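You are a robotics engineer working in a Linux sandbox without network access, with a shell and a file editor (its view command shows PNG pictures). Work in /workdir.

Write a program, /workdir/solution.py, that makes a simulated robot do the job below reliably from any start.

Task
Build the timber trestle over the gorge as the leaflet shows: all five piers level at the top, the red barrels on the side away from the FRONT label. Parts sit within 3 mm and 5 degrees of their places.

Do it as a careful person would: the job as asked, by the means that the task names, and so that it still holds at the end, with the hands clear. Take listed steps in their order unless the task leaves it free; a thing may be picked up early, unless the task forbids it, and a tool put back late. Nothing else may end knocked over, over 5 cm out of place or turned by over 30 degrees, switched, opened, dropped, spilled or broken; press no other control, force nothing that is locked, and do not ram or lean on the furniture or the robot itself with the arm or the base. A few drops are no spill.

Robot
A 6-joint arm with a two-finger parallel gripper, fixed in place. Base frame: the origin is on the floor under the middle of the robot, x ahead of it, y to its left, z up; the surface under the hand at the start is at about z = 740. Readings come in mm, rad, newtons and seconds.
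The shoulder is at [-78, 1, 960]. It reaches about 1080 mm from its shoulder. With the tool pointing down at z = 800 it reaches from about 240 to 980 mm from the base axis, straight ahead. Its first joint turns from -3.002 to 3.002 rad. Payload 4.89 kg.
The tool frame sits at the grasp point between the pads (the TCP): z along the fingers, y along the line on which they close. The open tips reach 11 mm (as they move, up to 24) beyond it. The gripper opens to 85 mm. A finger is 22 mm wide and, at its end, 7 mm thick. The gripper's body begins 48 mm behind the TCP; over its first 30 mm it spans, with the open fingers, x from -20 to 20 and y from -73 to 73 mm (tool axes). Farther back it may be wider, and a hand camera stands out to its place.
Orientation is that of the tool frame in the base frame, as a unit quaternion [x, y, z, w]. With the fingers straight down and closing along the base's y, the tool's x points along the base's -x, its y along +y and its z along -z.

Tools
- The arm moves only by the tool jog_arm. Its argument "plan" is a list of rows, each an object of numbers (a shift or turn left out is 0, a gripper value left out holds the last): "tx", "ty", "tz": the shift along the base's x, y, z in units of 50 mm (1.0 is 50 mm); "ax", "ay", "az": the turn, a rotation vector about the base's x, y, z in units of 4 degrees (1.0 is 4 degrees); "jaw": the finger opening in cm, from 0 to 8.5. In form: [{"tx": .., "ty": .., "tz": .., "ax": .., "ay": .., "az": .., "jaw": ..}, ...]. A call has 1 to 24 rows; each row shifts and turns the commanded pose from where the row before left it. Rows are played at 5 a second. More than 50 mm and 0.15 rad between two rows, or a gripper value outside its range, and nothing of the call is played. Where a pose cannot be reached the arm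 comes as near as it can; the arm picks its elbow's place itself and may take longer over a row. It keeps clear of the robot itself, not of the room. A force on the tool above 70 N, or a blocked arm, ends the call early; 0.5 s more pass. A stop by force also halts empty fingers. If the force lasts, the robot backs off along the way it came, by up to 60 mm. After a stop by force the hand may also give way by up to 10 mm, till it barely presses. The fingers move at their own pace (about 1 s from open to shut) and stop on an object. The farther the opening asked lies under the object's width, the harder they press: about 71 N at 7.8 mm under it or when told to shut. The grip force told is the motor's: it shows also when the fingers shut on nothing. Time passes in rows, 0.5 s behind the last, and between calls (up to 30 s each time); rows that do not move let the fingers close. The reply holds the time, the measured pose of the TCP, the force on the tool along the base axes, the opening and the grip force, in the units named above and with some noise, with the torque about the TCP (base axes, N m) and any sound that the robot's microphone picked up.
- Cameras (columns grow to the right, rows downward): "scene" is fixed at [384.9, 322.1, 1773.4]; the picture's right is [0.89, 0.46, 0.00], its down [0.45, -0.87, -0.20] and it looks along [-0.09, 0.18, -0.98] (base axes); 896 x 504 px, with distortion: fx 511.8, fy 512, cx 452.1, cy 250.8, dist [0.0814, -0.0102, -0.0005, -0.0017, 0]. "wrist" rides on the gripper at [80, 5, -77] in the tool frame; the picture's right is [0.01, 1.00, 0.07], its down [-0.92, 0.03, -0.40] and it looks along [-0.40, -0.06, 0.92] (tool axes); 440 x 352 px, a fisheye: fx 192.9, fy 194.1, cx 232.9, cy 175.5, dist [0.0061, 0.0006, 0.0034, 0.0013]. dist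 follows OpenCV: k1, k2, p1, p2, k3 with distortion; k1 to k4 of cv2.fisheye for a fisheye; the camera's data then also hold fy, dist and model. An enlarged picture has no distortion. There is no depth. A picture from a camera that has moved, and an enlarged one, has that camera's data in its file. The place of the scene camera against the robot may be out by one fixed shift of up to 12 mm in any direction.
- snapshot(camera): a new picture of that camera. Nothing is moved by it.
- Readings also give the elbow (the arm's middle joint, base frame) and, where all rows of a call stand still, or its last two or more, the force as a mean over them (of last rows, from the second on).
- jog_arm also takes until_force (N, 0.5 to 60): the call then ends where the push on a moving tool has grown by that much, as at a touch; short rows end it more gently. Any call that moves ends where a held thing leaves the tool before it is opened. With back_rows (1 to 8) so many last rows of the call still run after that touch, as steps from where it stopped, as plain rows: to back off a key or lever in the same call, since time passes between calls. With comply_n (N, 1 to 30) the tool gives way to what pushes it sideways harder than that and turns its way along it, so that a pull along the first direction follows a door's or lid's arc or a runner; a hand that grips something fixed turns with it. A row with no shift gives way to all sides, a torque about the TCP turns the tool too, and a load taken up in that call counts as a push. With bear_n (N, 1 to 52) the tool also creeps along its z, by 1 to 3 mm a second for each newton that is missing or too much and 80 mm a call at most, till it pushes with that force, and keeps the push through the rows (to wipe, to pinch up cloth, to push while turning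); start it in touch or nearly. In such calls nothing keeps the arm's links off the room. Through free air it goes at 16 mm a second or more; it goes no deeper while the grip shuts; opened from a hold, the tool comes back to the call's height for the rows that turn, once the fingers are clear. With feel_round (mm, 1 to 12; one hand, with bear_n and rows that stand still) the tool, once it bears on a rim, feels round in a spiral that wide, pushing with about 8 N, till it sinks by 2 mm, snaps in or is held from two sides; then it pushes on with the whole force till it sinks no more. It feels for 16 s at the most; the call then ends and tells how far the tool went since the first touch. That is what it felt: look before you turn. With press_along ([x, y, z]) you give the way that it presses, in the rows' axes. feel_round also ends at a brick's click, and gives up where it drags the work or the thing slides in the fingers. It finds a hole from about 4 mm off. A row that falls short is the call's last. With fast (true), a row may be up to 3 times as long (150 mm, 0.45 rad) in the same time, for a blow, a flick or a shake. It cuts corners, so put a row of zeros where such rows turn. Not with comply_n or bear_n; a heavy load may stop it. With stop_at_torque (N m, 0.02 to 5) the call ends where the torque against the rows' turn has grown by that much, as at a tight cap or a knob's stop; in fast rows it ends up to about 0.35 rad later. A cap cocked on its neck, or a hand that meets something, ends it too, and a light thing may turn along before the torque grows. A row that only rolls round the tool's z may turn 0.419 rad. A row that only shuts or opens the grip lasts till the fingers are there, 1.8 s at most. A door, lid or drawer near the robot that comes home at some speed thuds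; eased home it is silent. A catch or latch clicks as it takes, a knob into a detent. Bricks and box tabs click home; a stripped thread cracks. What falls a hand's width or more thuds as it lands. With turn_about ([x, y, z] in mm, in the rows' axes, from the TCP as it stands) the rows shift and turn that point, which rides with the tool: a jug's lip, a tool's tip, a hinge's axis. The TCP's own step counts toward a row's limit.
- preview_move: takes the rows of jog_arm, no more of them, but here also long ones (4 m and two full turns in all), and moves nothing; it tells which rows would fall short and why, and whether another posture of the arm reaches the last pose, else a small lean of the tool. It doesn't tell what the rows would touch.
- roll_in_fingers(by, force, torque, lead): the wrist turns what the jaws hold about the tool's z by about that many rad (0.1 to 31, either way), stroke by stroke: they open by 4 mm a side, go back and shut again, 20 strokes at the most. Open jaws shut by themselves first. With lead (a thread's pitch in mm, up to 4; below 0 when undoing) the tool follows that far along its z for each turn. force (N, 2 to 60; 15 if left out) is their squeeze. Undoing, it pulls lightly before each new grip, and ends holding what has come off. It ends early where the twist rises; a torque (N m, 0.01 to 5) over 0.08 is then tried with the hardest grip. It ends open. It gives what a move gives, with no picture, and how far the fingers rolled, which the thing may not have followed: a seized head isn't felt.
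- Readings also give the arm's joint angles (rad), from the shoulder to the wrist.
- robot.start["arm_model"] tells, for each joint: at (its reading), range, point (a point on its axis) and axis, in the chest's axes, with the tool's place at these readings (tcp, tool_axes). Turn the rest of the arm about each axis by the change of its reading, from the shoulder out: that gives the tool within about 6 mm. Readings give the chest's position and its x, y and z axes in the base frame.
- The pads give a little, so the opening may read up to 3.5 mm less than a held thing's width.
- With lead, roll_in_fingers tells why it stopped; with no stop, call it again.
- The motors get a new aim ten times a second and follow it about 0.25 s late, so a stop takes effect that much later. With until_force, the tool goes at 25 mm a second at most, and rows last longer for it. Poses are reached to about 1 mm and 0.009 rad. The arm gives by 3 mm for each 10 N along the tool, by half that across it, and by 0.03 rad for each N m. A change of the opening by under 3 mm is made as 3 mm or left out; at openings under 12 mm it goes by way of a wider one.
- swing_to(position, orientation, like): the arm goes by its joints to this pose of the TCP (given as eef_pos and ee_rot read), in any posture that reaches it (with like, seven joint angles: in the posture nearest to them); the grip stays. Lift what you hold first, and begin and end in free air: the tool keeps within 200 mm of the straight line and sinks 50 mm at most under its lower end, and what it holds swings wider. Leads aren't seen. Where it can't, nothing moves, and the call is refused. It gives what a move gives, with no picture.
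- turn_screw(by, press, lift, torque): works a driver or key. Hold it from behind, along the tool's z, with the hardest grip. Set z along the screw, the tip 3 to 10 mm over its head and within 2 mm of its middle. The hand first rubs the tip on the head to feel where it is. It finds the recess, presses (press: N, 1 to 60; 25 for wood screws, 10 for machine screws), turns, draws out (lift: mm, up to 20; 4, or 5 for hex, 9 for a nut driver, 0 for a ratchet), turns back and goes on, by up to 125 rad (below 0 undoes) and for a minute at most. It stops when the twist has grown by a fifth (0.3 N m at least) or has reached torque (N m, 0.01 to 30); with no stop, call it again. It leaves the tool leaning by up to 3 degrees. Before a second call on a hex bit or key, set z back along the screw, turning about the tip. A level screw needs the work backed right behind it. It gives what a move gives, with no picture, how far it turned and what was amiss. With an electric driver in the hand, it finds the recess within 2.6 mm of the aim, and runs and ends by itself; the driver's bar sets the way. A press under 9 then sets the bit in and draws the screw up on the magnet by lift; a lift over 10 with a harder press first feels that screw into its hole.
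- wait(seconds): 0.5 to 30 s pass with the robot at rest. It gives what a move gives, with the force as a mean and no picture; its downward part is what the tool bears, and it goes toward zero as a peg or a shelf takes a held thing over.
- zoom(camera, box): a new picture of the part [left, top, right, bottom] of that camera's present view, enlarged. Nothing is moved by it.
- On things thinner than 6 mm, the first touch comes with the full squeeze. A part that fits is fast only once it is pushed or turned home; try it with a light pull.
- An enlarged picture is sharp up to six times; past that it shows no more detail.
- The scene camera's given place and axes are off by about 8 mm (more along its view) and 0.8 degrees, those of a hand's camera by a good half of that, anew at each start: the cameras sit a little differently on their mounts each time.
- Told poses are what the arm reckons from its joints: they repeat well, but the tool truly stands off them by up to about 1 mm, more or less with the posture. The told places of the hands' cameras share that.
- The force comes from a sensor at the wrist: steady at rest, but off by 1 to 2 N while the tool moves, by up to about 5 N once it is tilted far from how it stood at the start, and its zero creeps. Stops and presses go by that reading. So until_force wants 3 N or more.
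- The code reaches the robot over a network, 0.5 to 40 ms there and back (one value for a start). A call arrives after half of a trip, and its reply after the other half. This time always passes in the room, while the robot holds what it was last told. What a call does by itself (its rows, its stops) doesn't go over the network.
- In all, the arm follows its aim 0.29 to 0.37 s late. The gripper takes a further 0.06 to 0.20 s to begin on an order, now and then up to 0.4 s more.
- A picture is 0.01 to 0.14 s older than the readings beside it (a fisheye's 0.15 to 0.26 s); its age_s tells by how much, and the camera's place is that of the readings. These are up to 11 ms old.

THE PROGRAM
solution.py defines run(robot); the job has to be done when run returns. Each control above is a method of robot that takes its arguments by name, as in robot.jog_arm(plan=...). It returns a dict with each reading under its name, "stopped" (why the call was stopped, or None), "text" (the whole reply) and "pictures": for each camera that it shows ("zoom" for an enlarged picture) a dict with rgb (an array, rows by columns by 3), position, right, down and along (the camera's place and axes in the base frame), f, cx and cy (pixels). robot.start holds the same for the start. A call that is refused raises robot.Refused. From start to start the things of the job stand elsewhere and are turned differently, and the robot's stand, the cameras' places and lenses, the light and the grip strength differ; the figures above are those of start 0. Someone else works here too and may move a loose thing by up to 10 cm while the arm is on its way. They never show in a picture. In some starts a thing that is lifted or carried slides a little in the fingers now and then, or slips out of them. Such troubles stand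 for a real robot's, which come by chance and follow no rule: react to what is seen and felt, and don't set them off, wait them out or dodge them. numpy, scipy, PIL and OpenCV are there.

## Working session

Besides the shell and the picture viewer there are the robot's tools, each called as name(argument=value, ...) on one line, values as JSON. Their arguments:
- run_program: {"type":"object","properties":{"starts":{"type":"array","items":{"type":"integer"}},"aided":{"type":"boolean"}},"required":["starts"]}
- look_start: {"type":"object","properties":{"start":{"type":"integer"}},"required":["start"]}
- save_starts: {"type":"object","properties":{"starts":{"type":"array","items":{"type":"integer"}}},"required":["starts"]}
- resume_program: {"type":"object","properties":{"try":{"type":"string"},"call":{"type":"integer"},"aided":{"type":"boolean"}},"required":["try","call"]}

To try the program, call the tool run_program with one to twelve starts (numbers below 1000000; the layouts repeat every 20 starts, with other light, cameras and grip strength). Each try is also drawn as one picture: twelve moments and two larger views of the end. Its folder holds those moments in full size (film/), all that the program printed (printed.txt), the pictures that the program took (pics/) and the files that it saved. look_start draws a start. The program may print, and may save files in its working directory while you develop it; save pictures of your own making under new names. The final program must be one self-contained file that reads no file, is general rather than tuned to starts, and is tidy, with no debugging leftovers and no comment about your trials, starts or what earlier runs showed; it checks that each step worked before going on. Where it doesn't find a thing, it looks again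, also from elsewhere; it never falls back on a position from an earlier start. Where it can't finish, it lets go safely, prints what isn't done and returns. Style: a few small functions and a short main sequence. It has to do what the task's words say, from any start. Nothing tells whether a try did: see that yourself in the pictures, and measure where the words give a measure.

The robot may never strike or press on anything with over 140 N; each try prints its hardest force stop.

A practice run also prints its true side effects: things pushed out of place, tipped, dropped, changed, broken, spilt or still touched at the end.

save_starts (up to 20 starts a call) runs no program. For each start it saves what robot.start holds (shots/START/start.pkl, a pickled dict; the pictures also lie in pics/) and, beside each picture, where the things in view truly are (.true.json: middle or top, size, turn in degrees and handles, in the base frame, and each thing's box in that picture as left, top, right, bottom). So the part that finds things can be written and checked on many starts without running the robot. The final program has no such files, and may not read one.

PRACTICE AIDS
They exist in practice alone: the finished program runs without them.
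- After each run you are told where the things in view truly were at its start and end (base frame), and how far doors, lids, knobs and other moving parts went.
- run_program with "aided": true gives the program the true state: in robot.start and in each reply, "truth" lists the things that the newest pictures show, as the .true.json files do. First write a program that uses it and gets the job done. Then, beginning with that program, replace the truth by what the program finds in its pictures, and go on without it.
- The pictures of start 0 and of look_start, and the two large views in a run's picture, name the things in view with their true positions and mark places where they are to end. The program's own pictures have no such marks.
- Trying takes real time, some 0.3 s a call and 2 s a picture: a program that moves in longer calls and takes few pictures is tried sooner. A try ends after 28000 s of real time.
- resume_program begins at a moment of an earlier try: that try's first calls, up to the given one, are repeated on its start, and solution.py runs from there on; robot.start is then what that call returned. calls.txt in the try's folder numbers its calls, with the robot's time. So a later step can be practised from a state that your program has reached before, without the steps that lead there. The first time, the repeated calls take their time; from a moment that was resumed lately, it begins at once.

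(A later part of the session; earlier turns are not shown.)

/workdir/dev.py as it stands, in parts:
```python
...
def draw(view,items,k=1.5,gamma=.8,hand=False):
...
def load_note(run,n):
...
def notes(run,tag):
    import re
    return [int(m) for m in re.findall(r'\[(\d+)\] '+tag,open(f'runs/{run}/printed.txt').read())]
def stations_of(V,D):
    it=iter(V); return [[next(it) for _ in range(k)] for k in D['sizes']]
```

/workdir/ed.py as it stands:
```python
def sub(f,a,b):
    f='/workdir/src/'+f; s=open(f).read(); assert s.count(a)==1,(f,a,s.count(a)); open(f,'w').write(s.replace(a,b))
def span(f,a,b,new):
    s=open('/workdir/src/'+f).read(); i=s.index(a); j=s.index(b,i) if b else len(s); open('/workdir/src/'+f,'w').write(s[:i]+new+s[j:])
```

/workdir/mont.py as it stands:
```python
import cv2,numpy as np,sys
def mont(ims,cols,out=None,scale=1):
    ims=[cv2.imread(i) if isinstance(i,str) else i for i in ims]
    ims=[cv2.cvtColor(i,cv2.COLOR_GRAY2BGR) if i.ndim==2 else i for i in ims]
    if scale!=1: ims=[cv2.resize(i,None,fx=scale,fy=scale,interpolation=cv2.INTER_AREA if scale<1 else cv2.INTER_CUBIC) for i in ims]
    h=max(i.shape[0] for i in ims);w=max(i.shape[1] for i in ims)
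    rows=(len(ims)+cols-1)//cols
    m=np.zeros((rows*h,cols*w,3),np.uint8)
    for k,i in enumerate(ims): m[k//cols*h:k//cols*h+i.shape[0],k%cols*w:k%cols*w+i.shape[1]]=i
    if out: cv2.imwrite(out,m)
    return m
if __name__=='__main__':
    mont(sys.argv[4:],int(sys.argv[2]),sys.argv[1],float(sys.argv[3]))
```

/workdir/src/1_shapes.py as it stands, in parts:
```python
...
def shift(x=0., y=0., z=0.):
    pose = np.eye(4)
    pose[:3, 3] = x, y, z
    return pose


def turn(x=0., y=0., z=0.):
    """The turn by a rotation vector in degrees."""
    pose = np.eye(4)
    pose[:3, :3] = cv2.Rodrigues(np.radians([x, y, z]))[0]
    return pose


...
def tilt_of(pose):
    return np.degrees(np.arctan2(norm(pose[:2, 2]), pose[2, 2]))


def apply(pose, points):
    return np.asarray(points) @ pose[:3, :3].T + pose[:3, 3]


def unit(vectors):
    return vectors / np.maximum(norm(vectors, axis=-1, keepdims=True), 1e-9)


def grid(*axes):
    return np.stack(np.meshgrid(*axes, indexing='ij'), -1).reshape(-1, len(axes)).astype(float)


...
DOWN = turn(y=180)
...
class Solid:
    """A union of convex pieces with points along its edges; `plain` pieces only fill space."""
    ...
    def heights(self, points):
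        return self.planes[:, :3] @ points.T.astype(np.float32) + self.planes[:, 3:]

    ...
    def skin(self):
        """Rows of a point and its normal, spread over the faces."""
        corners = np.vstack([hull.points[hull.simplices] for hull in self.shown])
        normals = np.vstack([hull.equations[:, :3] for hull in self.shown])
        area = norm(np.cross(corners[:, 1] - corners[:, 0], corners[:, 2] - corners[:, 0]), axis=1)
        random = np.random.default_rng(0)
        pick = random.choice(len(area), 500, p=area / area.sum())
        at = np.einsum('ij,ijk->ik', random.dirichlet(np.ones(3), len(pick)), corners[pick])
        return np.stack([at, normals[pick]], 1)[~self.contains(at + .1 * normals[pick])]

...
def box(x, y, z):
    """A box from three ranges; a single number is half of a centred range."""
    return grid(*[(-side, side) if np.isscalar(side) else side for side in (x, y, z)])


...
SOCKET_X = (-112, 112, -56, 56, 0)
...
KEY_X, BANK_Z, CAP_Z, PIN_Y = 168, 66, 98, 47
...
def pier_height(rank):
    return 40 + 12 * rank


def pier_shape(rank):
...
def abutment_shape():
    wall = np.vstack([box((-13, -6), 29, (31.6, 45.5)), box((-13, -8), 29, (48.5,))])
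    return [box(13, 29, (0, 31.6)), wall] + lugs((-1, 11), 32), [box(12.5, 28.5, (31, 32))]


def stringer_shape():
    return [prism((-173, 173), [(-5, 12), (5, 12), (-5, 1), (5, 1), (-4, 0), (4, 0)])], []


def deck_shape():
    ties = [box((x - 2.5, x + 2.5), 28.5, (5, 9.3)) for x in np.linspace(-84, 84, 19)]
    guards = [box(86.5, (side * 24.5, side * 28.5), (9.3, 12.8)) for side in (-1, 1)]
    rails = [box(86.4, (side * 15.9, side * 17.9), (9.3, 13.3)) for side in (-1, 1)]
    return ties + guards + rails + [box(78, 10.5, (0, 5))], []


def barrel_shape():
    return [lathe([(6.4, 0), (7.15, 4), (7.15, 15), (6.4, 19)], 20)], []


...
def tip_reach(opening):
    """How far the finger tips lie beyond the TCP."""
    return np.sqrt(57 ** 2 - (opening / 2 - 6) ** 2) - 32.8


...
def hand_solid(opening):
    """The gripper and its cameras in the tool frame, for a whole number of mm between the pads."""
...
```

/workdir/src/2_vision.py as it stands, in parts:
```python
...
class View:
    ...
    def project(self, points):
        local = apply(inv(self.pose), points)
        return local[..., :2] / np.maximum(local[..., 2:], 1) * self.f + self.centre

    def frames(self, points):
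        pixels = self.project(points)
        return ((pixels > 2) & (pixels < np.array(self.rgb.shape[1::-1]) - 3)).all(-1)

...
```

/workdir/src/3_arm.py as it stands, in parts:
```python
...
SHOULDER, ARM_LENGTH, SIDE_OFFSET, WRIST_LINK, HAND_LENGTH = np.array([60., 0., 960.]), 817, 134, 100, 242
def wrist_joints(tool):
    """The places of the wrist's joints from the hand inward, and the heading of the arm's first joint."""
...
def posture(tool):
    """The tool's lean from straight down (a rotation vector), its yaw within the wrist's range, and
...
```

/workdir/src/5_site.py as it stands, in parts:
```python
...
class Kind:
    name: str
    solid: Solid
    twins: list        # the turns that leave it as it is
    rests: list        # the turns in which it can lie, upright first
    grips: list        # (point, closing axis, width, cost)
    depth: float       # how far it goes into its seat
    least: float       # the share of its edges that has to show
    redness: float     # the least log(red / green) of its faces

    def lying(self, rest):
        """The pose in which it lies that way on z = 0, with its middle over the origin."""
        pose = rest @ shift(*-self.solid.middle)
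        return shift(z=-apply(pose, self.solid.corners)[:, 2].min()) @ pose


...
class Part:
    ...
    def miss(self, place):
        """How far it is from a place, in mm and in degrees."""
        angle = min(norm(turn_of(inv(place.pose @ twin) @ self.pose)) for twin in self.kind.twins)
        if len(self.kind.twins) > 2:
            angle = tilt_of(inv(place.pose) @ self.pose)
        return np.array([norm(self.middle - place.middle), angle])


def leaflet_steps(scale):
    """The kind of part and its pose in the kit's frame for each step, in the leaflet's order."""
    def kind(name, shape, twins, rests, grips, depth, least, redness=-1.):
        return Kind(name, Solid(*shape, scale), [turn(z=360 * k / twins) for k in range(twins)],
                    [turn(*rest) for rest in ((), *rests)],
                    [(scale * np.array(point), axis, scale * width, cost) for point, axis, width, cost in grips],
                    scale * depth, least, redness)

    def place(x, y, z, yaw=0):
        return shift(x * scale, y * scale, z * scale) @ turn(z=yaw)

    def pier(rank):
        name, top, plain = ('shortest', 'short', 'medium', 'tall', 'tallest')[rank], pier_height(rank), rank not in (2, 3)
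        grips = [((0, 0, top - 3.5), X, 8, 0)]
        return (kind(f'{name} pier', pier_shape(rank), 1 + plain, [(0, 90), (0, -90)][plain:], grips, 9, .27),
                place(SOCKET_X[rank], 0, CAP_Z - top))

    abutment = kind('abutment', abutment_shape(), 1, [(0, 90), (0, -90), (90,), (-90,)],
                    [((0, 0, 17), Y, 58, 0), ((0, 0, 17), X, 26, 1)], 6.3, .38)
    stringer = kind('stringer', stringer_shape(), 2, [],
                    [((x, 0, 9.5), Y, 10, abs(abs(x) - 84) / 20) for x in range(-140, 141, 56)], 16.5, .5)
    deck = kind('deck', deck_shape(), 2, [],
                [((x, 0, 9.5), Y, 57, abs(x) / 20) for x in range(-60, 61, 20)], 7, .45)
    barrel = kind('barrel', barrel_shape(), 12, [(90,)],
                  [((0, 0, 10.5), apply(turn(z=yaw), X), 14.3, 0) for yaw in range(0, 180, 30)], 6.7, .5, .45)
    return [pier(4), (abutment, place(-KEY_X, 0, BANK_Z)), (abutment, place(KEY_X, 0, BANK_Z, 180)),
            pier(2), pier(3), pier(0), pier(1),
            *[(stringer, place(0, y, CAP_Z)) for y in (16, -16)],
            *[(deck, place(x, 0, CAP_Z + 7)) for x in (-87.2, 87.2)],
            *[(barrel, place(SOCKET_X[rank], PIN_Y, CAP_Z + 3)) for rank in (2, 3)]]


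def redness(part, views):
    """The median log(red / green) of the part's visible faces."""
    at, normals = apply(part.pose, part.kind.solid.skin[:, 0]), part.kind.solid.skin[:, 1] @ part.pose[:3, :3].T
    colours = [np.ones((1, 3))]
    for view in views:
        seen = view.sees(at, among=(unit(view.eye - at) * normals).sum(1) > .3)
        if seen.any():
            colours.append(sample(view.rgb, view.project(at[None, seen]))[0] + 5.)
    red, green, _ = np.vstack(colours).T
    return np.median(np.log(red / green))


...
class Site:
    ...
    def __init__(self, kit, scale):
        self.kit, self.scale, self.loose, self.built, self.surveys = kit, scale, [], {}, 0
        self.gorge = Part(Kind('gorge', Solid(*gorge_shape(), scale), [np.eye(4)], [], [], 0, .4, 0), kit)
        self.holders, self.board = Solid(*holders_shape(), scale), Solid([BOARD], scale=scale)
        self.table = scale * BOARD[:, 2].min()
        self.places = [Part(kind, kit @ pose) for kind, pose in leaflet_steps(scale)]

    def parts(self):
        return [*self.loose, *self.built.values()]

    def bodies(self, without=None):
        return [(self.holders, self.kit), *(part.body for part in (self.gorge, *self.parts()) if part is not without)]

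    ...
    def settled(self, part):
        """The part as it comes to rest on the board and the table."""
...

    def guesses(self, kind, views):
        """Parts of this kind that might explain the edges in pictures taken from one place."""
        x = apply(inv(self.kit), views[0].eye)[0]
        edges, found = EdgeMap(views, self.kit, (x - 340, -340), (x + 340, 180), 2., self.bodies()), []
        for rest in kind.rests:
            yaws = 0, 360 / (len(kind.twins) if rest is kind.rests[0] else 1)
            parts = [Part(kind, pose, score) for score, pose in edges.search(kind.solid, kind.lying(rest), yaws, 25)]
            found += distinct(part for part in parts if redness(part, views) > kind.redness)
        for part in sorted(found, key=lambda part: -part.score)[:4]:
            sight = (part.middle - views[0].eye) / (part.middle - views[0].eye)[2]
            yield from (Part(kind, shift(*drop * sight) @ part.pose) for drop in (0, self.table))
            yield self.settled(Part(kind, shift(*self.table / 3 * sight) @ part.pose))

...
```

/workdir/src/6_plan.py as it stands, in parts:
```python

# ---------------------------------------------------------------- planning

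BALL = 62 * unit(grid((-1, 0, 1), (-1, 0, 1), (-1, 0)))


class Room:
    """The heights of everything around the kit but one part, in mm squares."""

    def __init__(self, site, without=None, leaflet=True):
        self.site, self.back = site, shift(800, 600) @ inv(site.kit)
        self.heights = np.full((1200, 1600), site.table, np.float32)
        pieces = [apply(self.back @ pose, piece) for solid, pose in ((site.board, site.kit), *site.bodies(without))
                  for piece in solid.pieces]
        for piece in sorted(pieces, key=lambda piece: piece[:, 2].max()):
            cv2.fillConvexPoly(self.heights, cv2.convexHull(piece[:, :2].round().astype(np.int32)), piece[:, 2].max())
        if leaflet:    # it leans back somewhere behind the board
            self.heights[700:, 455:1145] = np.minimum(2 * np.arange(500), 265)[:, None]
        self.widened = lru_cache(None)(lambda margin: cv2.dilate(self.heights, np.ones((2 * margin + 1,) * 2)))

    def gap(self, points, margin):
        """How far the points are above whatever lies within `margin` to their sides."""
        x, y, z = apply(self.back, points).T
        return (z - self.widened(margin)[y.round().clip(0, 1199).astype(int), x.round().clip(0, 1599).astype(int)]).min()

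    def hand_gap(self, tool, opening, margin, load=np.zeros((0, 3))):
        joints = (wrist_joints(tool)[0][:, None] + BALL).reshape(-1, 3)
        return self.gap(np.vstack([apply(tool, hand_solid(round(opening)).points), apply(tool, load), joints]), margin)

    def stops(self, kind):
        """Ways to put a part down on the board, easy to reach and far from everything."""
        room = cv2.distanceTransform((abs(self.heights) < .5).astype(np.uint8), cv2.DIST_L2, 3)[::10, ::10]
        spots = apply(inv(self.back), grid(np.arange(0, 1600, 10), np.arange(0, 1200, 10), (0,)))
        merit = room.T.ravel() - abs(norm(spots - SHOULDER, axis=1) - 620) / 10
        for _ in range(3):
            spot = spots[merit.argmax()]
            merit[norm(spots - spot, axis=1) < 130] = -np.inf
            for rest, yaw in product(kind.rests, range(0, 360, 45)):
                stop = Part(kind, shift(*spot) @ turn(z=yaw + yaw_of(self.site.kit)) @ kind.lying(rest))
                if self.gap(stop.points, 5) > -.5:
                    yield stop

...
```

View /workdir/v/a.png

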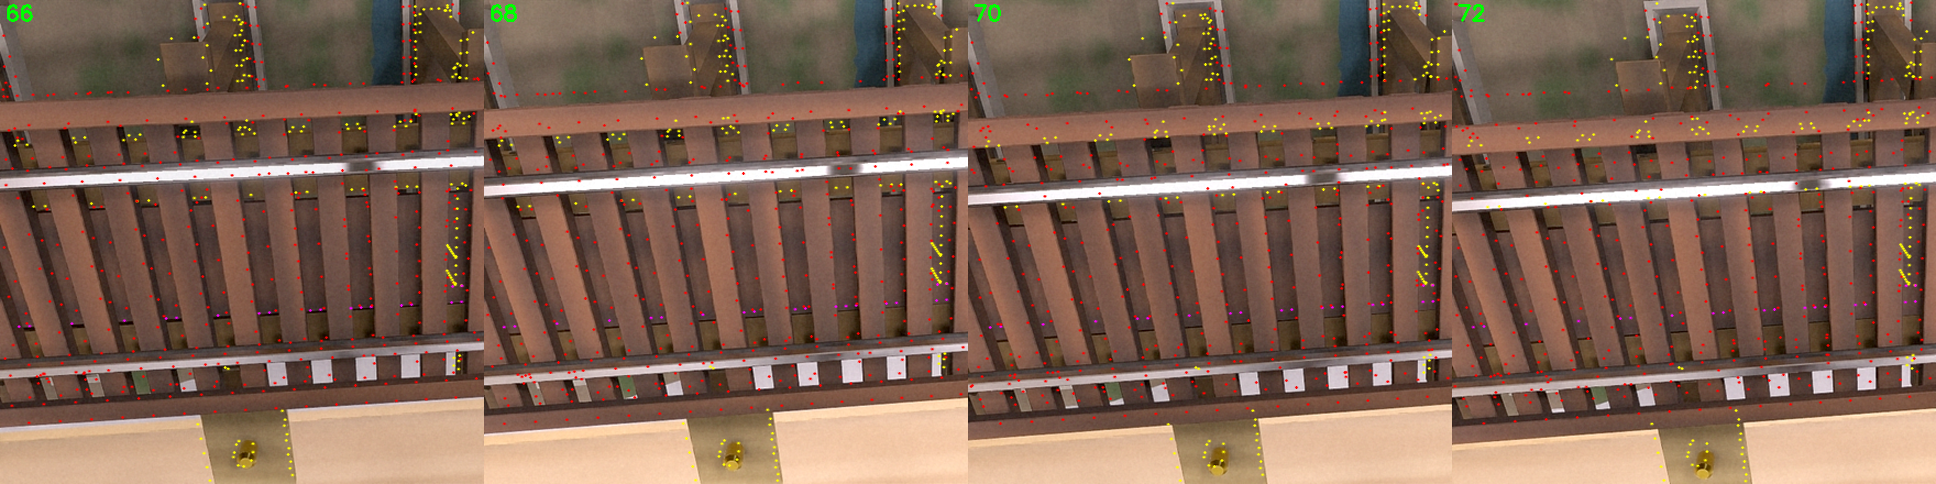

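```bash
cd /workdir && export OMP_NUM_THREADS=1 OPENBLAS_NUM_THREADS=1 && head -14 runs/014_start22/printed.txt | cut -c1-150; grep -A1 'survey' runs/014_start22/printed.txt | grep -o "('tallest[^)]*)" ; grep -B1 -A1 'survey' runs/014_start23/printed.txt | grep -o "('abutment[^)]*)\|^  \[.*\|^abut.*" | head -20 | tr '\n' ' '; cat > crop.py <<'E'
from dev import *
# crop.py R  run n x y z  [run n x y z ...]
R=float(sys.argv[1]); A=sys.argv[2:]; ims=[]
for i in range(0,len(A),5):
    V,site,part,D=load_note(A[i],int(A[i+1])); p=apply(site.kit,list(map(float,A[i+2:i+5]))); row=[]
    for st in stations_of(V,D):
        c=[v for v in st if v.frames(p)]
        if not c: continue
        v=min(c,key=lambda v:norm(v.project(p)-220)); k=160/(R*v.f/norm(p-v.eye))
        im=draw(v,[q.body for q in site.parts()],k); u=(v.project(p)+.5)*k
        row.append(cv2.getRectSubPix(im,(320,320),tuple(map(float,u))))
    ims+=(row+[np.zeros((320,320,3),np.uint8)]*4)[:4]
mont(ims,4,'v/a.png')
E
```

```text
spot 0 0.4820885
gorge support 0.7182883727276153
  [1] survey 
missing [] [('tall pier', [235.0, 6.0, 41.0], 1, 0.49), ('tallest pier', [-235.0, 0.0, 44.0], 0, 0.47), ('medium pier', [-292.0, 7.0, 35.0], 0, 0.46),
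tallest pier call 56 t 244
  plan: width 7.7 cost 0.0 lean 0 -> 0, to place [0. 0.]
  resting 0.48 free 0.47 [0.1 0.3]
  [2] inspect n2 score 0.48 moved [1.  0.4]
  width 7.7 of 7.7, force 50
  !! at [-134.    1.  188.] 0.0 41.0 None
tallest pier: stopped in row 8: the held thing left the tool; the commanded pose is now the measured one
  [3] survey 
missing [] [('barrel', [-320.0, -161.0, 8.0], 0, 0.86), ('barrel', [326.0, -20.0, 9.0], 0, 0.86), ('stringer', [-12.0, -142.0, 6.0], 1, 0.7), ('string
tallest pier call 99 t 318
('tallest pier', [-235.0, 0.0, 44.0], 0, 0.47)
('tallest pier', [-244.0, 2.0, 12.0], 88, 0.43)
('tallest pier', [-244.0, 2.0, 12.0], 87, 0.54)
('tallest pier', [-245.0, 2.0, 12.0], 87, 0.52)
('tallest pier', [-244.0, 2.0, 12.0], 87, 0.53)
  [1] survey  ('abutment', [173.0, -193.0, 23.0], 0, 0.69) ('abutment', [-44.0, -181.0, 24.0], 0, 0.61) abutment: stopped in row 9: the held thing left the tool; the commanded pose is now the measured one   [8] survey  ('abutment', [173.0, -193.0, 24.0], 0, 0.59) abutment: it was not found   [14] survey  abutment: it was not found   [15] survey  abutment: it was not found   [16] survey  ('abutment', [-73.0, -103.0, 18.0], 74, 0.5)   [42] survey    [44] survey    [45] survey    [46] survey  
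```

```bash
cd /workdir && export OMP_NUM_THREADS=1 OPENBLAS_NUM_THREADS=1 && python3 crop.py 75 014_start22 4 -244 2 12 014_start23 14 -73 -103 18
```

```text
(no output)
```

View /workdir/v/a.png

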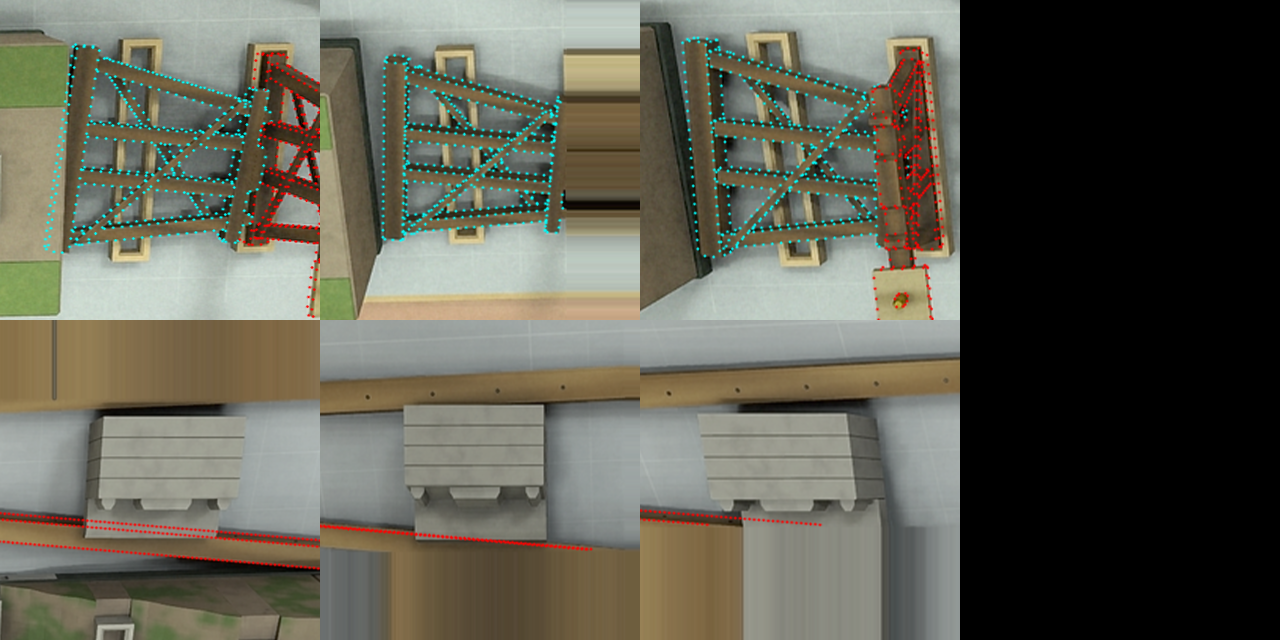

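```bash
cd /workdir && cp -r src src_014 && cat > e1.py <<'E'
from ed import *
sub('1_shapes.py',"pick = random.choice(len(area), 500, p=area / area.sum())","pick = random.choice(len(area), max(500, int(area.sum() / 30)), p=area / area.sum())")
sub('1_shapes.py',"return ties + guards + rails + [box(78, 10.5, (0, 5))], []","return ties + guards + rails + [box(78, 10.5, (0, 5))], [box(84, 26, (5.4, 5.7))]")
open('/workdir/src/6_plan.py','w').write('''

# ---------------------------------------------------------------- planning

BALL = 62 * unit(grid((-1, 0, 1), (-1, 0, 1), (-1, 0)))
PAD_SPOTS = ((0, 6.5, 0), (0, 3.5, 1.5), (8.5, 2.5, 4), (-8.5, 2.5, 4))    # across the pad, from its tip, cost
NO_LOAD = np.zeros((0, 3))


class Room:
    """The heights of everything around the kit but one part, in mm squares."""

    def __init__(self, site, without=None):
        self.site, self.back = site, shift(900, 700) @ inv(site.kit)
        self.heights = np.full((1800, 1200), site.table, np.float32)
        self.heights[555:1245, 800:] = np.minimum(2 * np.arange(400), 265)    # the leaflet leans back in here
        for solid, pose in ((site.board, site.kit), *site.bodies(without)):
            for hull in solid.hulls:
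                self.add(hull, self.back @ pose)
        self.widened = lru_cache(None)(partial(cv2.dilate, self.heights, None, None, (-1, -1)))

    def add(self, hull, pose):
        corners, planes = apply(pose, hull.points)[:, :2], hull.equations @ inv(pose)
        (x0, y0), (x1, y1) = np.clip([corners.min(0), corners.max(0) + 2], 0, self.heights.shape).astype(int)
        upper, patch = planes[:, 2] > -1e-9, self.heights[x0:x1, y0:y1]
        levels = (.5 - planes[:, 3:] - planes[:, :2] @ grid(range(x0, x1), range(y0, y1)).T) / (planes[:, 2:3] + 1e-9)
        top, bottom = levels[upper].min(0), levels[~upper].max(0)
        np.maximum(patch, np.where(top > bottom, top - .5, -np.inf).reshape(patch.shape), out=patch)

    def gap(self, points, margin):
        """How far the points are above whatever lies within `margin` to their sides."""
        x, y, z = apply(self.back, points).T
        return (z - self.widened(margin)[x.round().clip(0, 1799).astype(int), y.round().clip(0, 1199).astype(int)]).min()

    def hand_gap(self, tool, opening, margin, load=NO_LOAD):
        joints = (wrist_joints(tool)[0][:, None] + BALL).reshape(-1, 3)
        return self.gap(np.vstack([apply(tool, hand_solid(round(opening)).points), apply(tool, load), joints]), margin)

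    def stops(self, kind):
        """Ways to put a part down on the board, easy to reach and far from other things."""
        low, high = (cv2.distanceTransform(free.astype(np.uint8), cv2.DIST_L2, 3)
                     for free in (abs(self.heights) < .5, self.heights < 30))
        spots = grid(range(500, 1300, 6), range(480, 800, 6), (0,))
        stretch = abs(norm(apply(inv(self.back), spots) - SHOULDER, axis=1) - 620)
        for rest, yaw in product(kind.rests, range(0, 360, 45)):
            pose = turn(z=yaw) @ kind.lying(rest)
            x, y, _ = (spots[:, None] + apply(pose, [*kind.solid.corners, *kind.solid.skin[:40, 0]])).astype(int).T
            clear = low[x, y].min(0)
            merit = np.minimum(clear, 20) + np.minimum(high[x, y].min(0), 90) / 3 - stretch / 20 - 1000 * (clear < 3)
            if merit.max() > -500:
                yield self.site.settled(Part(kind, inv(self.back) @ shift(*spots[merit.argmax()]) @ pose))


@dataclass(eq=False)
class Grasp:
    pose: np.ndarray    # of the tool, in the part's frame
    width: float
    cost: float
    square: bool        # the pads lie flat on the part


def grasp_at(kind, tips, cost, square):
    """The grasp with the finger tips at about this pose, or None if the part does not fit into the hand."""
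    x, y, z = apply(inv(tips), kind.solid.points).T
    between = y[(abs(x) < 11) & (z < 0)]
    if not len(between) or (width := np.ptp(between)) > 78:
        return None
    middle = between.min() + width / 2
    if ((abs(x) < 23) & ((z < -65) | (z < -34) & (abs(y - middle) > width / 2 + 1))).any():
        return None
    end_unseen = ((x - 80) / (z + 101)).max() > .35
    return Grasp(tips @ shift(0, middle, -tip_reach(width)), width, cost + 2 * end_unseen, square)


@lru_cache(None)
def grasps_of(kind):
    """The ways to hold a kind of part, and their poses as one array."""
    grasps = []
    for (point, axis, cost), side, angle in product(kind.grips, (1, -1), range(0, 360, 10)):
        ahead, pose = apply(turn(*angle * axis), -Z if axis[2] == 0 else X), shift(*point)
        pose[:3, :3] = np.transpose([np.cross(side * axis, ahead), side * axis, ahead])
        grasps += filter(None, (grasp_at(kind, pose @ shift(across, 0, depth), cost + extra, axis[2] in (0, 1))
                                for across, depth, extra in PAD_SPOTS))
    return grasps, np.array([grasp.pose for grasp in grasps])


def jaw_room(room, tool, width):
    """By how much the jaws can be open beyond a part's width at this pose; 0 if the hand cannot go there."""
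    before = tool @ shift(z=-30)
    if room.hand_gap(tool, width, 1) > 1.2 and all(map(reachable, (tool, before, shift(z=30) @ tool))):
        for extra, margin in ((14, 5), (10, 2), (6, 1)):
            if width + extra < 85 and all(room.hand_gap(pose, width + extra, margin) > .8 for pose in (tool, before)):
                return extra
    return 0


def best_grasp(room, stays, square=False):
    """The effort and the easiest grasp in which a part can be held at all these stays."""
    grasps, poses = grasps_of(stays[0].kind)
    tools = np.array([stay.pose for stay in stays])[:, None] @ poses
    lean = np.degrees(np.arccos(-tools[..., 2, 2].clip(-1, 1)))
    camera_behind = tools[..., :3, 0] @ room.site.kit[:3, 1]
    efforts = np.where((lean < 66) & (abs(tools[..., 2, 1]) < .75), lean / 10 + .3 * camera_behind, np.inf)
    for failed in room.site.failures:
        efforts += 6 * np.exp(-(norm((tools - failed)[..., :3, 2:], axis=2) @ (2.5, .05)) ** 2)
    efforts = efforts.sum(0) + efforts[-1] + [grasp.cost if grasp.square >= square else np.inf for grasp in grasps]
    best = np.inf, None
    for k in np.argsort(efforts):
        effort = efforts[k]
        for tool in tools[:, k]:
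            extra = effort < best[0] and jaw_room(room, tool, grasps[k].width)
            effort += 18 / extra - 18 / 14 + 9 / (posture(tool)[2] + 2) if extra else np.inf
        if effort < best[0]:
            best = effort, replace(grasps[k])
    return best


@dataclass(eq=False)
class Plan:
    effort: float
    grasp: Grasp
    start: Part    # the part, turned to the twin that the grasp is meant for
    seat: Part


def plan(room, part, place):
    """The easiest way to bring a part to its place, or else to a stop from which that is nearer."""
    starts = [Part(part.kind, part.pose @ twin) for twin in part.kind.twins]
    plans = [Plan(*best_grasp(room, [start, place], True), start, place) for start in starts]
    if min(plan.effort for plan in plans) == np.inf and best_grasp(room, [part])[1]:
        for stop in room.stops(part.kind):
            onward = min(best_grasp(room, [Part(stop.kind, stop.pose @ twin), place], True)[0] for twin in stop.kind.twins[:2])
            if onward < np.inf or tilt_of(stop.pose) < tilt_of(part.pose) - 30 or room.site.is_propped(part):
                effort, grasp = best_grasp(room, [part, stop])
                plans.append(Plan(effort + min(onward, 100 + tilt_of(stop.pose)), grasp, starts[0], stop))
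    return min(plans, key=lambda plan: plan.effort)
''')
span('5_site.py',"def leaflet_steps","def redness",'''def leaflet_steps(scale):
    """The kind of part and its pose in the kit's frame for each step, in the leaflet's order."""
    def kind(name, shape, twins, rests, grips, depth, least, redness=-1.):
        return Kind(name, Solid(*shape, scale), [turn(z=360 * k / twins) for k in range(twins)],
                    [turn(*rest) for rest in ((), *rests)],
                    [(scale * np.array(point), axis, cost) for point, axis, cost in grips], scale * depth, least, redness)

    def place(x, y, z, yaw=0):
        return shift(x * scale, y * scale, z * scale) @ turn(z=yaw)

    def pier(rank):
        name, top, plain = ('shortest', 'short', 'medium', 'tall', 'tallest')[rank], pier_height(rank), rank not in (2, 3)
        grips = [((0, 0, top - 3.5), X, 0), *[((0, y, z), X, 4) for y in (-30, 0, 30) for z in (top - 3.5, 5)],
                 ((0, 0, top - 3.5), Y, 5), *[((0, 0, z), Y, 8) for z in range(top - 15, 15, -8)]]
        return (kind(f'{name} pier', pier_shape(rank), 1 + plain, [(0, 90), (0, -90)][plain:], grips, 9, .27),
                place(SOCKET_X[rank], 0, CAP_Z - top))

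    abutment = kind('abutment', abutment_shape(), 1, [(0, 90), (0, -90), (90,), (-90,)],
                    [((0, 0, 17), Y, 0), *[((0, y, 17), X, 1 + abs(y) / 8) for y in (-16, 0, 16)]], 6.3, .38)
    stringer = kind('stringer', stringer_shape(), 2, [],
                    [((x, 0, 9.5), apply(turn(roll), Y), abs(abs(x) - 84) / 20)
                     for x in range(-140, 141, 56) for roll in (0, -22, 22)], 16.5, .5)
    deck = kind('deck', deck_shape(), 2, [], [((x, 0, 9.5), Y, abs(x) / 20) for x in range(-60, 61, 20)], 7, .45)
    barrel = kind('barrel', barrel_shape(), 12, [(90,)],
                  [((0, 0, z), apply(turn(z=yaw), X), z - 10.5) for yaw in range(0, 180, 30) for z in (10.5, 13)], 6.7, .5, .45)
    return [pier(4), (abutment, place(-KEY_X, 0, BANK_Z)), (abutment, place(KEY_X, 0, BANK_Z, 180)),
            pier(2), pier(3), pier(0), pier(1),
            *[(stringer, place(0, y, CAP_Z)) for y in (16, -16)],
            *[(deck, place(x, 0, CAP_Z + 7)) for x in (-87.2, 87.2)],
            *[(barrel, place(SOCKET_X[rank], PIN_Y, CAP_Z + 3)) for rank in (2, 3)]]


CARRIERS = {11: 3, 12: 4}    # the barrels' steps, and those of the piers that they stand on


''')
sub('5_site.py',"# (point, closing axis, width, cost)","# (point, closing axis, cost)")
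sub('5_site.py',"""        self.kit, self.scale, self.loose, self.built, self.surveys = kit, scale, [], {}, 0
""","""        self.kit, self.scale, self.loose, self.built, self.surveys = kit, scale, [], {}, 0
        self.failures = []    # tool poses at which a grasp did not work
""")
sub('5_site.py',"""for kind, pose in leaflet_steps(scale)]
""","""for kind, pose in leaflet_steps(scale)]
        self.carriers = {self.places[k]: (self.places[j], inv(self.places[j].pose) @ self.places[k].pose)
                         for k, j in CARRIERS.items()}
""")
sub('5_site.py',"""    def guesses(self""","""    def is_propped(self, part):
        return (self.settled(part).miss(part) > (4, 8)).any()

    def guesses(self""")
E
python3 e1.py; export OMP_NUM_THREADS=1 OPENBLAS_NUM_THREADS=1; cat > t11.py <<'E'
from dev import *
def show(site,part,place):
    t=time.time(); room=Room(site,part); t1=time.time()-t; p=plan(room,part,place); K=inv(site.kit)
    if not p.grasp: print(part.kind.name,apply(K,part.middle).round(),'NONE %.1fs'%(time.time()-t)); return
    g=p.grasp; a,b=p.start.pose@g.pose,p.seat.pose@g.pose
    print(part.kind.name,apply(K,part.middle).round(),'eff %.1f cost %.1f w %.1f sq %d at'%(p.effort,g.cost,g.width,g.square),apply(g.pose,(0,0,tip_reach(g.width))).round(),'lean %.0f %.0f'%(tilt_of(a@DOWN),tilt_of(b@DOWN)),jaw_room(room,a,g.width),jaw_room(room,b,g.width),'place' if p.seat is place else (apply(K,p.seat.middle).round(),round(tilt_of(p.seat.pose))),'%.2f %.1fs'%(t1,time.time()-t))
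    return p
if __name__=='__main__':
  for run,n in (('014_start0',41),('014_start22',5),('014_start23',45),('014_start25',notes('014_start25','inspect')[-1]),('014_start28',notes('014_start28','inspect')[14]),('014_start23',17)):
    V,site,part,D=load_note(run,n)
    if part: part.pose=D['seen']
    place=[p for p in site.places if p not in site.built][0]; print(run,n)
    for part in site.loose:
        if part.kind is place.kind:
            p=show(site,part,place)
            if p and p.seat is not place: old=part.pose; part.pose=p.seat.pose; show(site,part,place); part.pose=old
E
python3 t11.py
```

```text
014_start0 41Traceback (most recent call last):
  File "/workdir/t11.py", line 15, in <module>
    p=show(site,part,place)
  File "/workdir/t11.py", line 3, in show
    t=time.time(); room=Room(site,part); t1=time.time()-t; p=plan(room,part,place); K=inv(site.kit)
                        ~~~~^^^^^^^^^^^
  File "<string>", line 881, in __init__
NameError: name 'partial' is not defined
```

```bash
cd /workdir && python3 - <<'E'
from ed import *
sub('6_plan.py',"lru_cache(None)(partial(cv2.dilate, self.heights, None, None, (-1, -1)))","lru_cache(None)(lambda margin: cv2.dilate(heights, np.ones((2 * margin + 1,) * 2)))")
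sub('6_plan.py',"self.heights = np.full((1800","heights = self.heights = np.full((1800")
E
export OMP_NUM_THREADS=1 OPENBLAS_NUM_THREADS=1; python3 t11.py
```

```text
014_start0 41
stringer [  -0. -140.    6.] eff 0.2 cost 0.0 w 9.5 sq 1 at [-80.   0.   3.] lean 0 0 14 14 place 0.06 0.5s
stringer [  6. -85.   5.] NONE 1.1s
014_start22 5
tallest pier [-244.    2.   12.] NONE 2.7s
014_start23 45
stringer [ -4. -82.   6.] eff 19.7 cost 8.8 w 11.4 sq 0 at [36.  1.  7.] lean 22 22 6 6 (array([  14., -172.,    6.]), 0) 0.03 2.1s
stringer [  14. -172.    6.] eff 0.7 cost 0.0 w 9.8 sq 1 at [-83.   0.   3.] lean 0 0 10 14 place 0.03 0.1s
stringer [  -0. -136.    5.] eff 0.2 cost 0.0 w 9.8 sq 1 at [-83.   0.   3.] lean 0 0 14 14 place 0.03 0.1s
014_start25 48
stringer [ 252. -222.   -3.] eff 6.3 cost 4.3 w 9.6 sq 1 at [135.   0.   6.] lean 0 0 6 14 place 0.03 0.5s
014_start28 39
stringer [  12. -157.    5.] eff 0.2 cost 0.0 w 9.6 sq 1 at [-80.   0.   3.] lean 0 0 14 14 place 0.03 0.4s
stringer [-20. -92.   5.] eff 2.0 cost 0.0 w 9.6 sq 1 at [-80.   0.   3.] lean 0 0 6 14 place 0.03 0.1s
014_start23 17
abutment [ -73. -103.   19.] eff 14.0 cost 0.0 w 57.1 sq 1 at [-5.  0. 13.] lean 24 50 14 14 place 0.03 0.2s
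```

```bash
cd /workdir && export OMP_NUM_THREADS=1 OPENBLAS_NUM_THREADS=1; cat > t12.py <<'E'
from t11 import *
V,site,part,D=load_note('014_start22',5); part.pose=D['seen']; room=Room(site,part); place=site.places[0]
e,g=best_grasp(room,[part]); print(e, g and (g.width,g.pose[:3,3].round()))
for s in room.stops(part.kind): print(apply(inv(site.kit),s.middle).round(),round(tilt_of(s.pose)),best_grasp(room,[s,place],True)[0],best_grasp(room,[part,s])[0])
print(Counter(round(g.width) for g in grasps_of(part.kind)[0]))
cv2.imwrite('v/a.png',np.uint8(np.clip(room.heights.T[850:400:-1,400:1400]*2.5+40,0,255)))
E
python3 t12.py
```

```text
Traceback (most recent call last):
  File "/workdir/t12.py", line 2, in <module>
    V,site,part,D=load_note('014_start22',5); part.pose=D['seen']; room=Room(site,part); place=site.places[0]
                                              ^^^^^^^^^
AttributeError: 'NoneType' object has no attribute 'pose' and no __dict__ for setting new attributes
```

View /workdir/v/a.png

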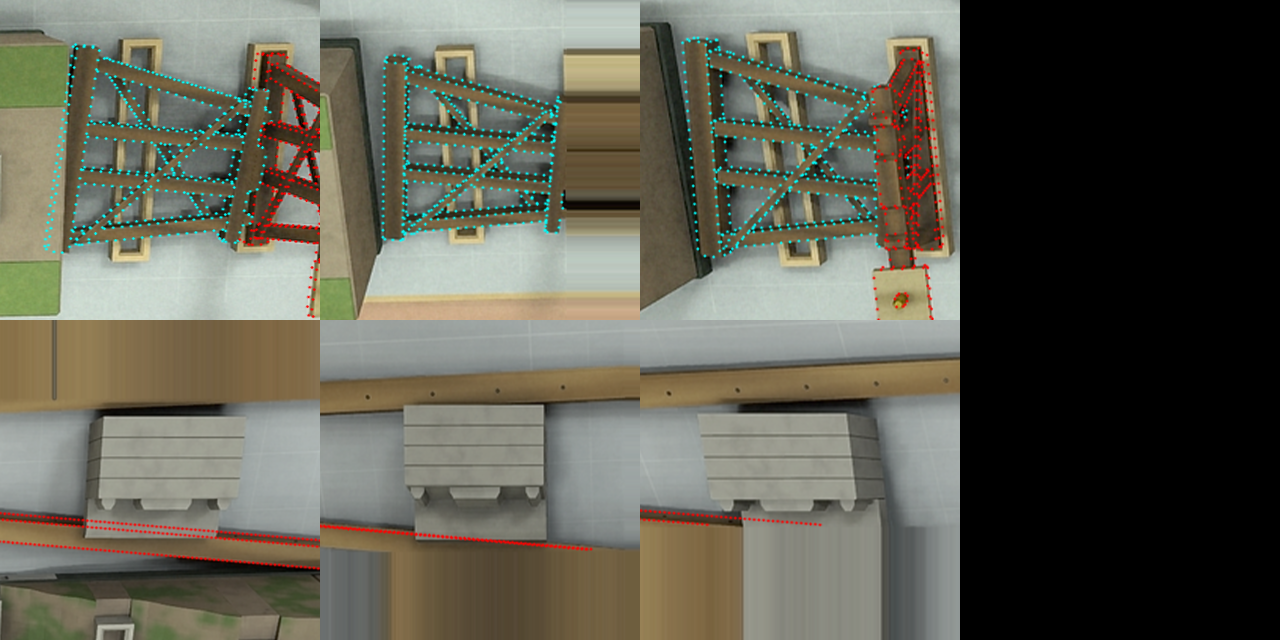

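```bash
cd /workdir && export OMP_NUM_THREADS=1 OPENBLAS_NUM_THREADS=1; sed -i "s/part.pose=D\['seen'\]; room/part=[p for p in site.loose if p.kind is site.places[0].kind][0]; room/" t12.py && python3 t12.py
```

```text
8.625464045463488 (np.float64(68.45662523517468), array([10.,  0., 62.]))
[362. -22.  44.] 0 -0.762075339864408 inf
[ 182. -136.   44.] 0 -0.6333731413607995 inf
[-130. -166.   44.] 0 -0.38119857995592066 inf
[ 176. -160.   44.] 0 0.9680577849045771 inf
[362. -22.  44.] 0 -0.011481137400408792 inf
[ 182. -136.   44.] 0 -0.21547885103743653 inf
[ 134. -178.   44.] 0 -0.46619856153187433 inf
[ 176. -160.   44.] 0 -0.6950782416142369 inf
[ 170. -124.    4.] 90 inf inf
[ 170. -148.    4.] 90 inf inf
Counter({8: 752, 69: 580, 9: 564, 72: 104, 68: 88, 78: 84, 71: 80, 74: 80, 77: 78, 75: 66, 76: 58, 73: 52, 70: 28, 67: 16, 65: 16, 64: 8, 66: 8})
```

```bash
cd /workdir && python3 - <<'E'
from ed import *
span('6_plan.py',"    def stops(self","\n\n@dataclass(eq=False)\nclass Grasp",'''    def stops(self, kind):
        """Ways to put a part down where it rests firmly, is easy to reach and has little around it."""
        spots, site = grid(range(500, 1300, 8), range(480, 800, 8), (0,)), self.site
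        stretch = abs(norm(apply(inv(self.back), spots) - SHOULDER, axis=1) - 620)
        for rest, yaw in product(kind.rests, range(0, 360, 45)):
            pose = inv(site.kit) @ site.settled(Part(kind, site.kit @ turn(z=yaw) @ kind.lying(rest))).pose
            points = apply(pose, [*kind.solid.corners, *kind.solid.skin[:150, 0]])
            cells, z = tuple((spots[:, None] + points)[..., :2].astype(int).T), points[:, 2:]
            level = (self.widened(3)[cells] - z).max(0)
            levers = (points @ unit(BALL[BALL[:, 2] == 0][[0, 1, 2, 3, 5, 6, 7, 8]]).T).T[..., None]
            footing, full = ((levers * touch).max(1).min(0) for touch in (self.heights[cells] - z > level - 1.5, z < 1.5))
            around = sum((self.widened(margin)[cells].max(0) - level) * 15 / margin for margin in (12, 25, 70))
            bother = np.where((footing >= min(14, .9 * full)) & (abs(level - 8) < 9), around + level + stretch / 20, np.inf)
            if bother.min() < np.inf:
                yield Part(kind, inv(self.back) @ shift(*spots[bother.argmin(), :2], level[bother.argmin()]) @ pose)
''')
sub('6_plan.py',"levers = (points @ unit(BALL[BALL[:, 2] == 0][[0, 1, 2, 3, 5, 6, 7, 8]]).T).T[..., None]","levers = np.array([apply(turn(z=angle), points)[:, :1] for angle in range(0, 360, 45)])")
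E
export OMP_NUM_THREADS=1 OPENBLAS_NUM_THREADS=1; python3 t12.py | tail -10 | head -9;  python3 t11.py
```

```text
[-160. -172.   56.] 0 -0.6866921266706872 inf
[-168. -180.   16.] 90 inf 10.03514333493959
[   8. -172.   17.] 90 18.974450742724912 8.087858700460677
[-128. -156.   16.] 90 21.07429323794843 7.917483220187288
[  40. -164.   18.] 90 17.932413844109263 12.139215958788565
[-136. -172.   16.] 90 inf 12.480316613244987
[ -24. -180.   17.] 90 22.71281238194491 12.025925043801038
[-152. -172.   16.] 90 inf 11.85346723973232
[-136. -180.   16.] 90 21.264994204052964 12.055261941610395
014_start0 41
stringer [  -0. -140.    6.] eff 0.2 cost 0.0 w 9.5 sq 1 at [-80.   0.   3.] lean 0 0 14 14 place 0.03 0.5s
stringer [  6. -85.   5.] NONE 1.2s
014_start22 5
tallest pier [-244.    2.   12.] eff 27.1 cost 8.0 w 68.5 sq 1 at [-6.  0. 62.] lean 3 0 14 14 (array([   8., -172.,   17.]), 90) 0.04 3.5s
tallest pier [   8. -172.   17.] eff 19.0 cost 5.0 w 68.9 sq 1 at [-5.  0. 77.] lean 40 50 14 14 place 0.03 0.1s
014_start23 45
stringer [ -4. -82.   6.] eff 16.8 cost 8.8 w 11.4 sq 0 at [-19.   1.   7.] lean 22 22 6 14 (array([-296., -204.,    6.]), 0) 0.04 4.8s
stringer [-296. -204.    6.] eff -0.0 cost 0.0 w 9.8 sq 1 at [-83.   0.   3.] lean 0 0 14 14 place 0.03 0.1s
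stringer [  -0. -136.    5.] eff 0.2 cost 0.0 w 9.8 sq 1 at [-83.   0.   3.] lean 0 0 14 14 place 0.03 0.1s
014_start25 48
stringer [ 252. -222.   -3.] eff 6.3 cost 4.3 w 9.6 sq 1 at [135.   0.   6.] lean 0 0 6 14 place 0.03 0.5s
014_start28 39
stringer [  12. -157.    5.] eff 0.2 cost 0.0 w 9.6 sq 1 at [-80.   0.   3.] lean 0 0 14 14 place 0.03 0.4s
stringer [-20. -92.   5.] eff 2.0 cost 0.0 w 9.6 sq 1 at [-80.   0.   3.] lean 0 0 6 14 place 0.03 0.1s
014_start23 17
abutment [ -73. -103.   19.] eff 14.0 cost 0.0 w 57.1 sq 1 at [-5.  0. 13.] lean 24 50 14 14 place 0.03 0.2s
```

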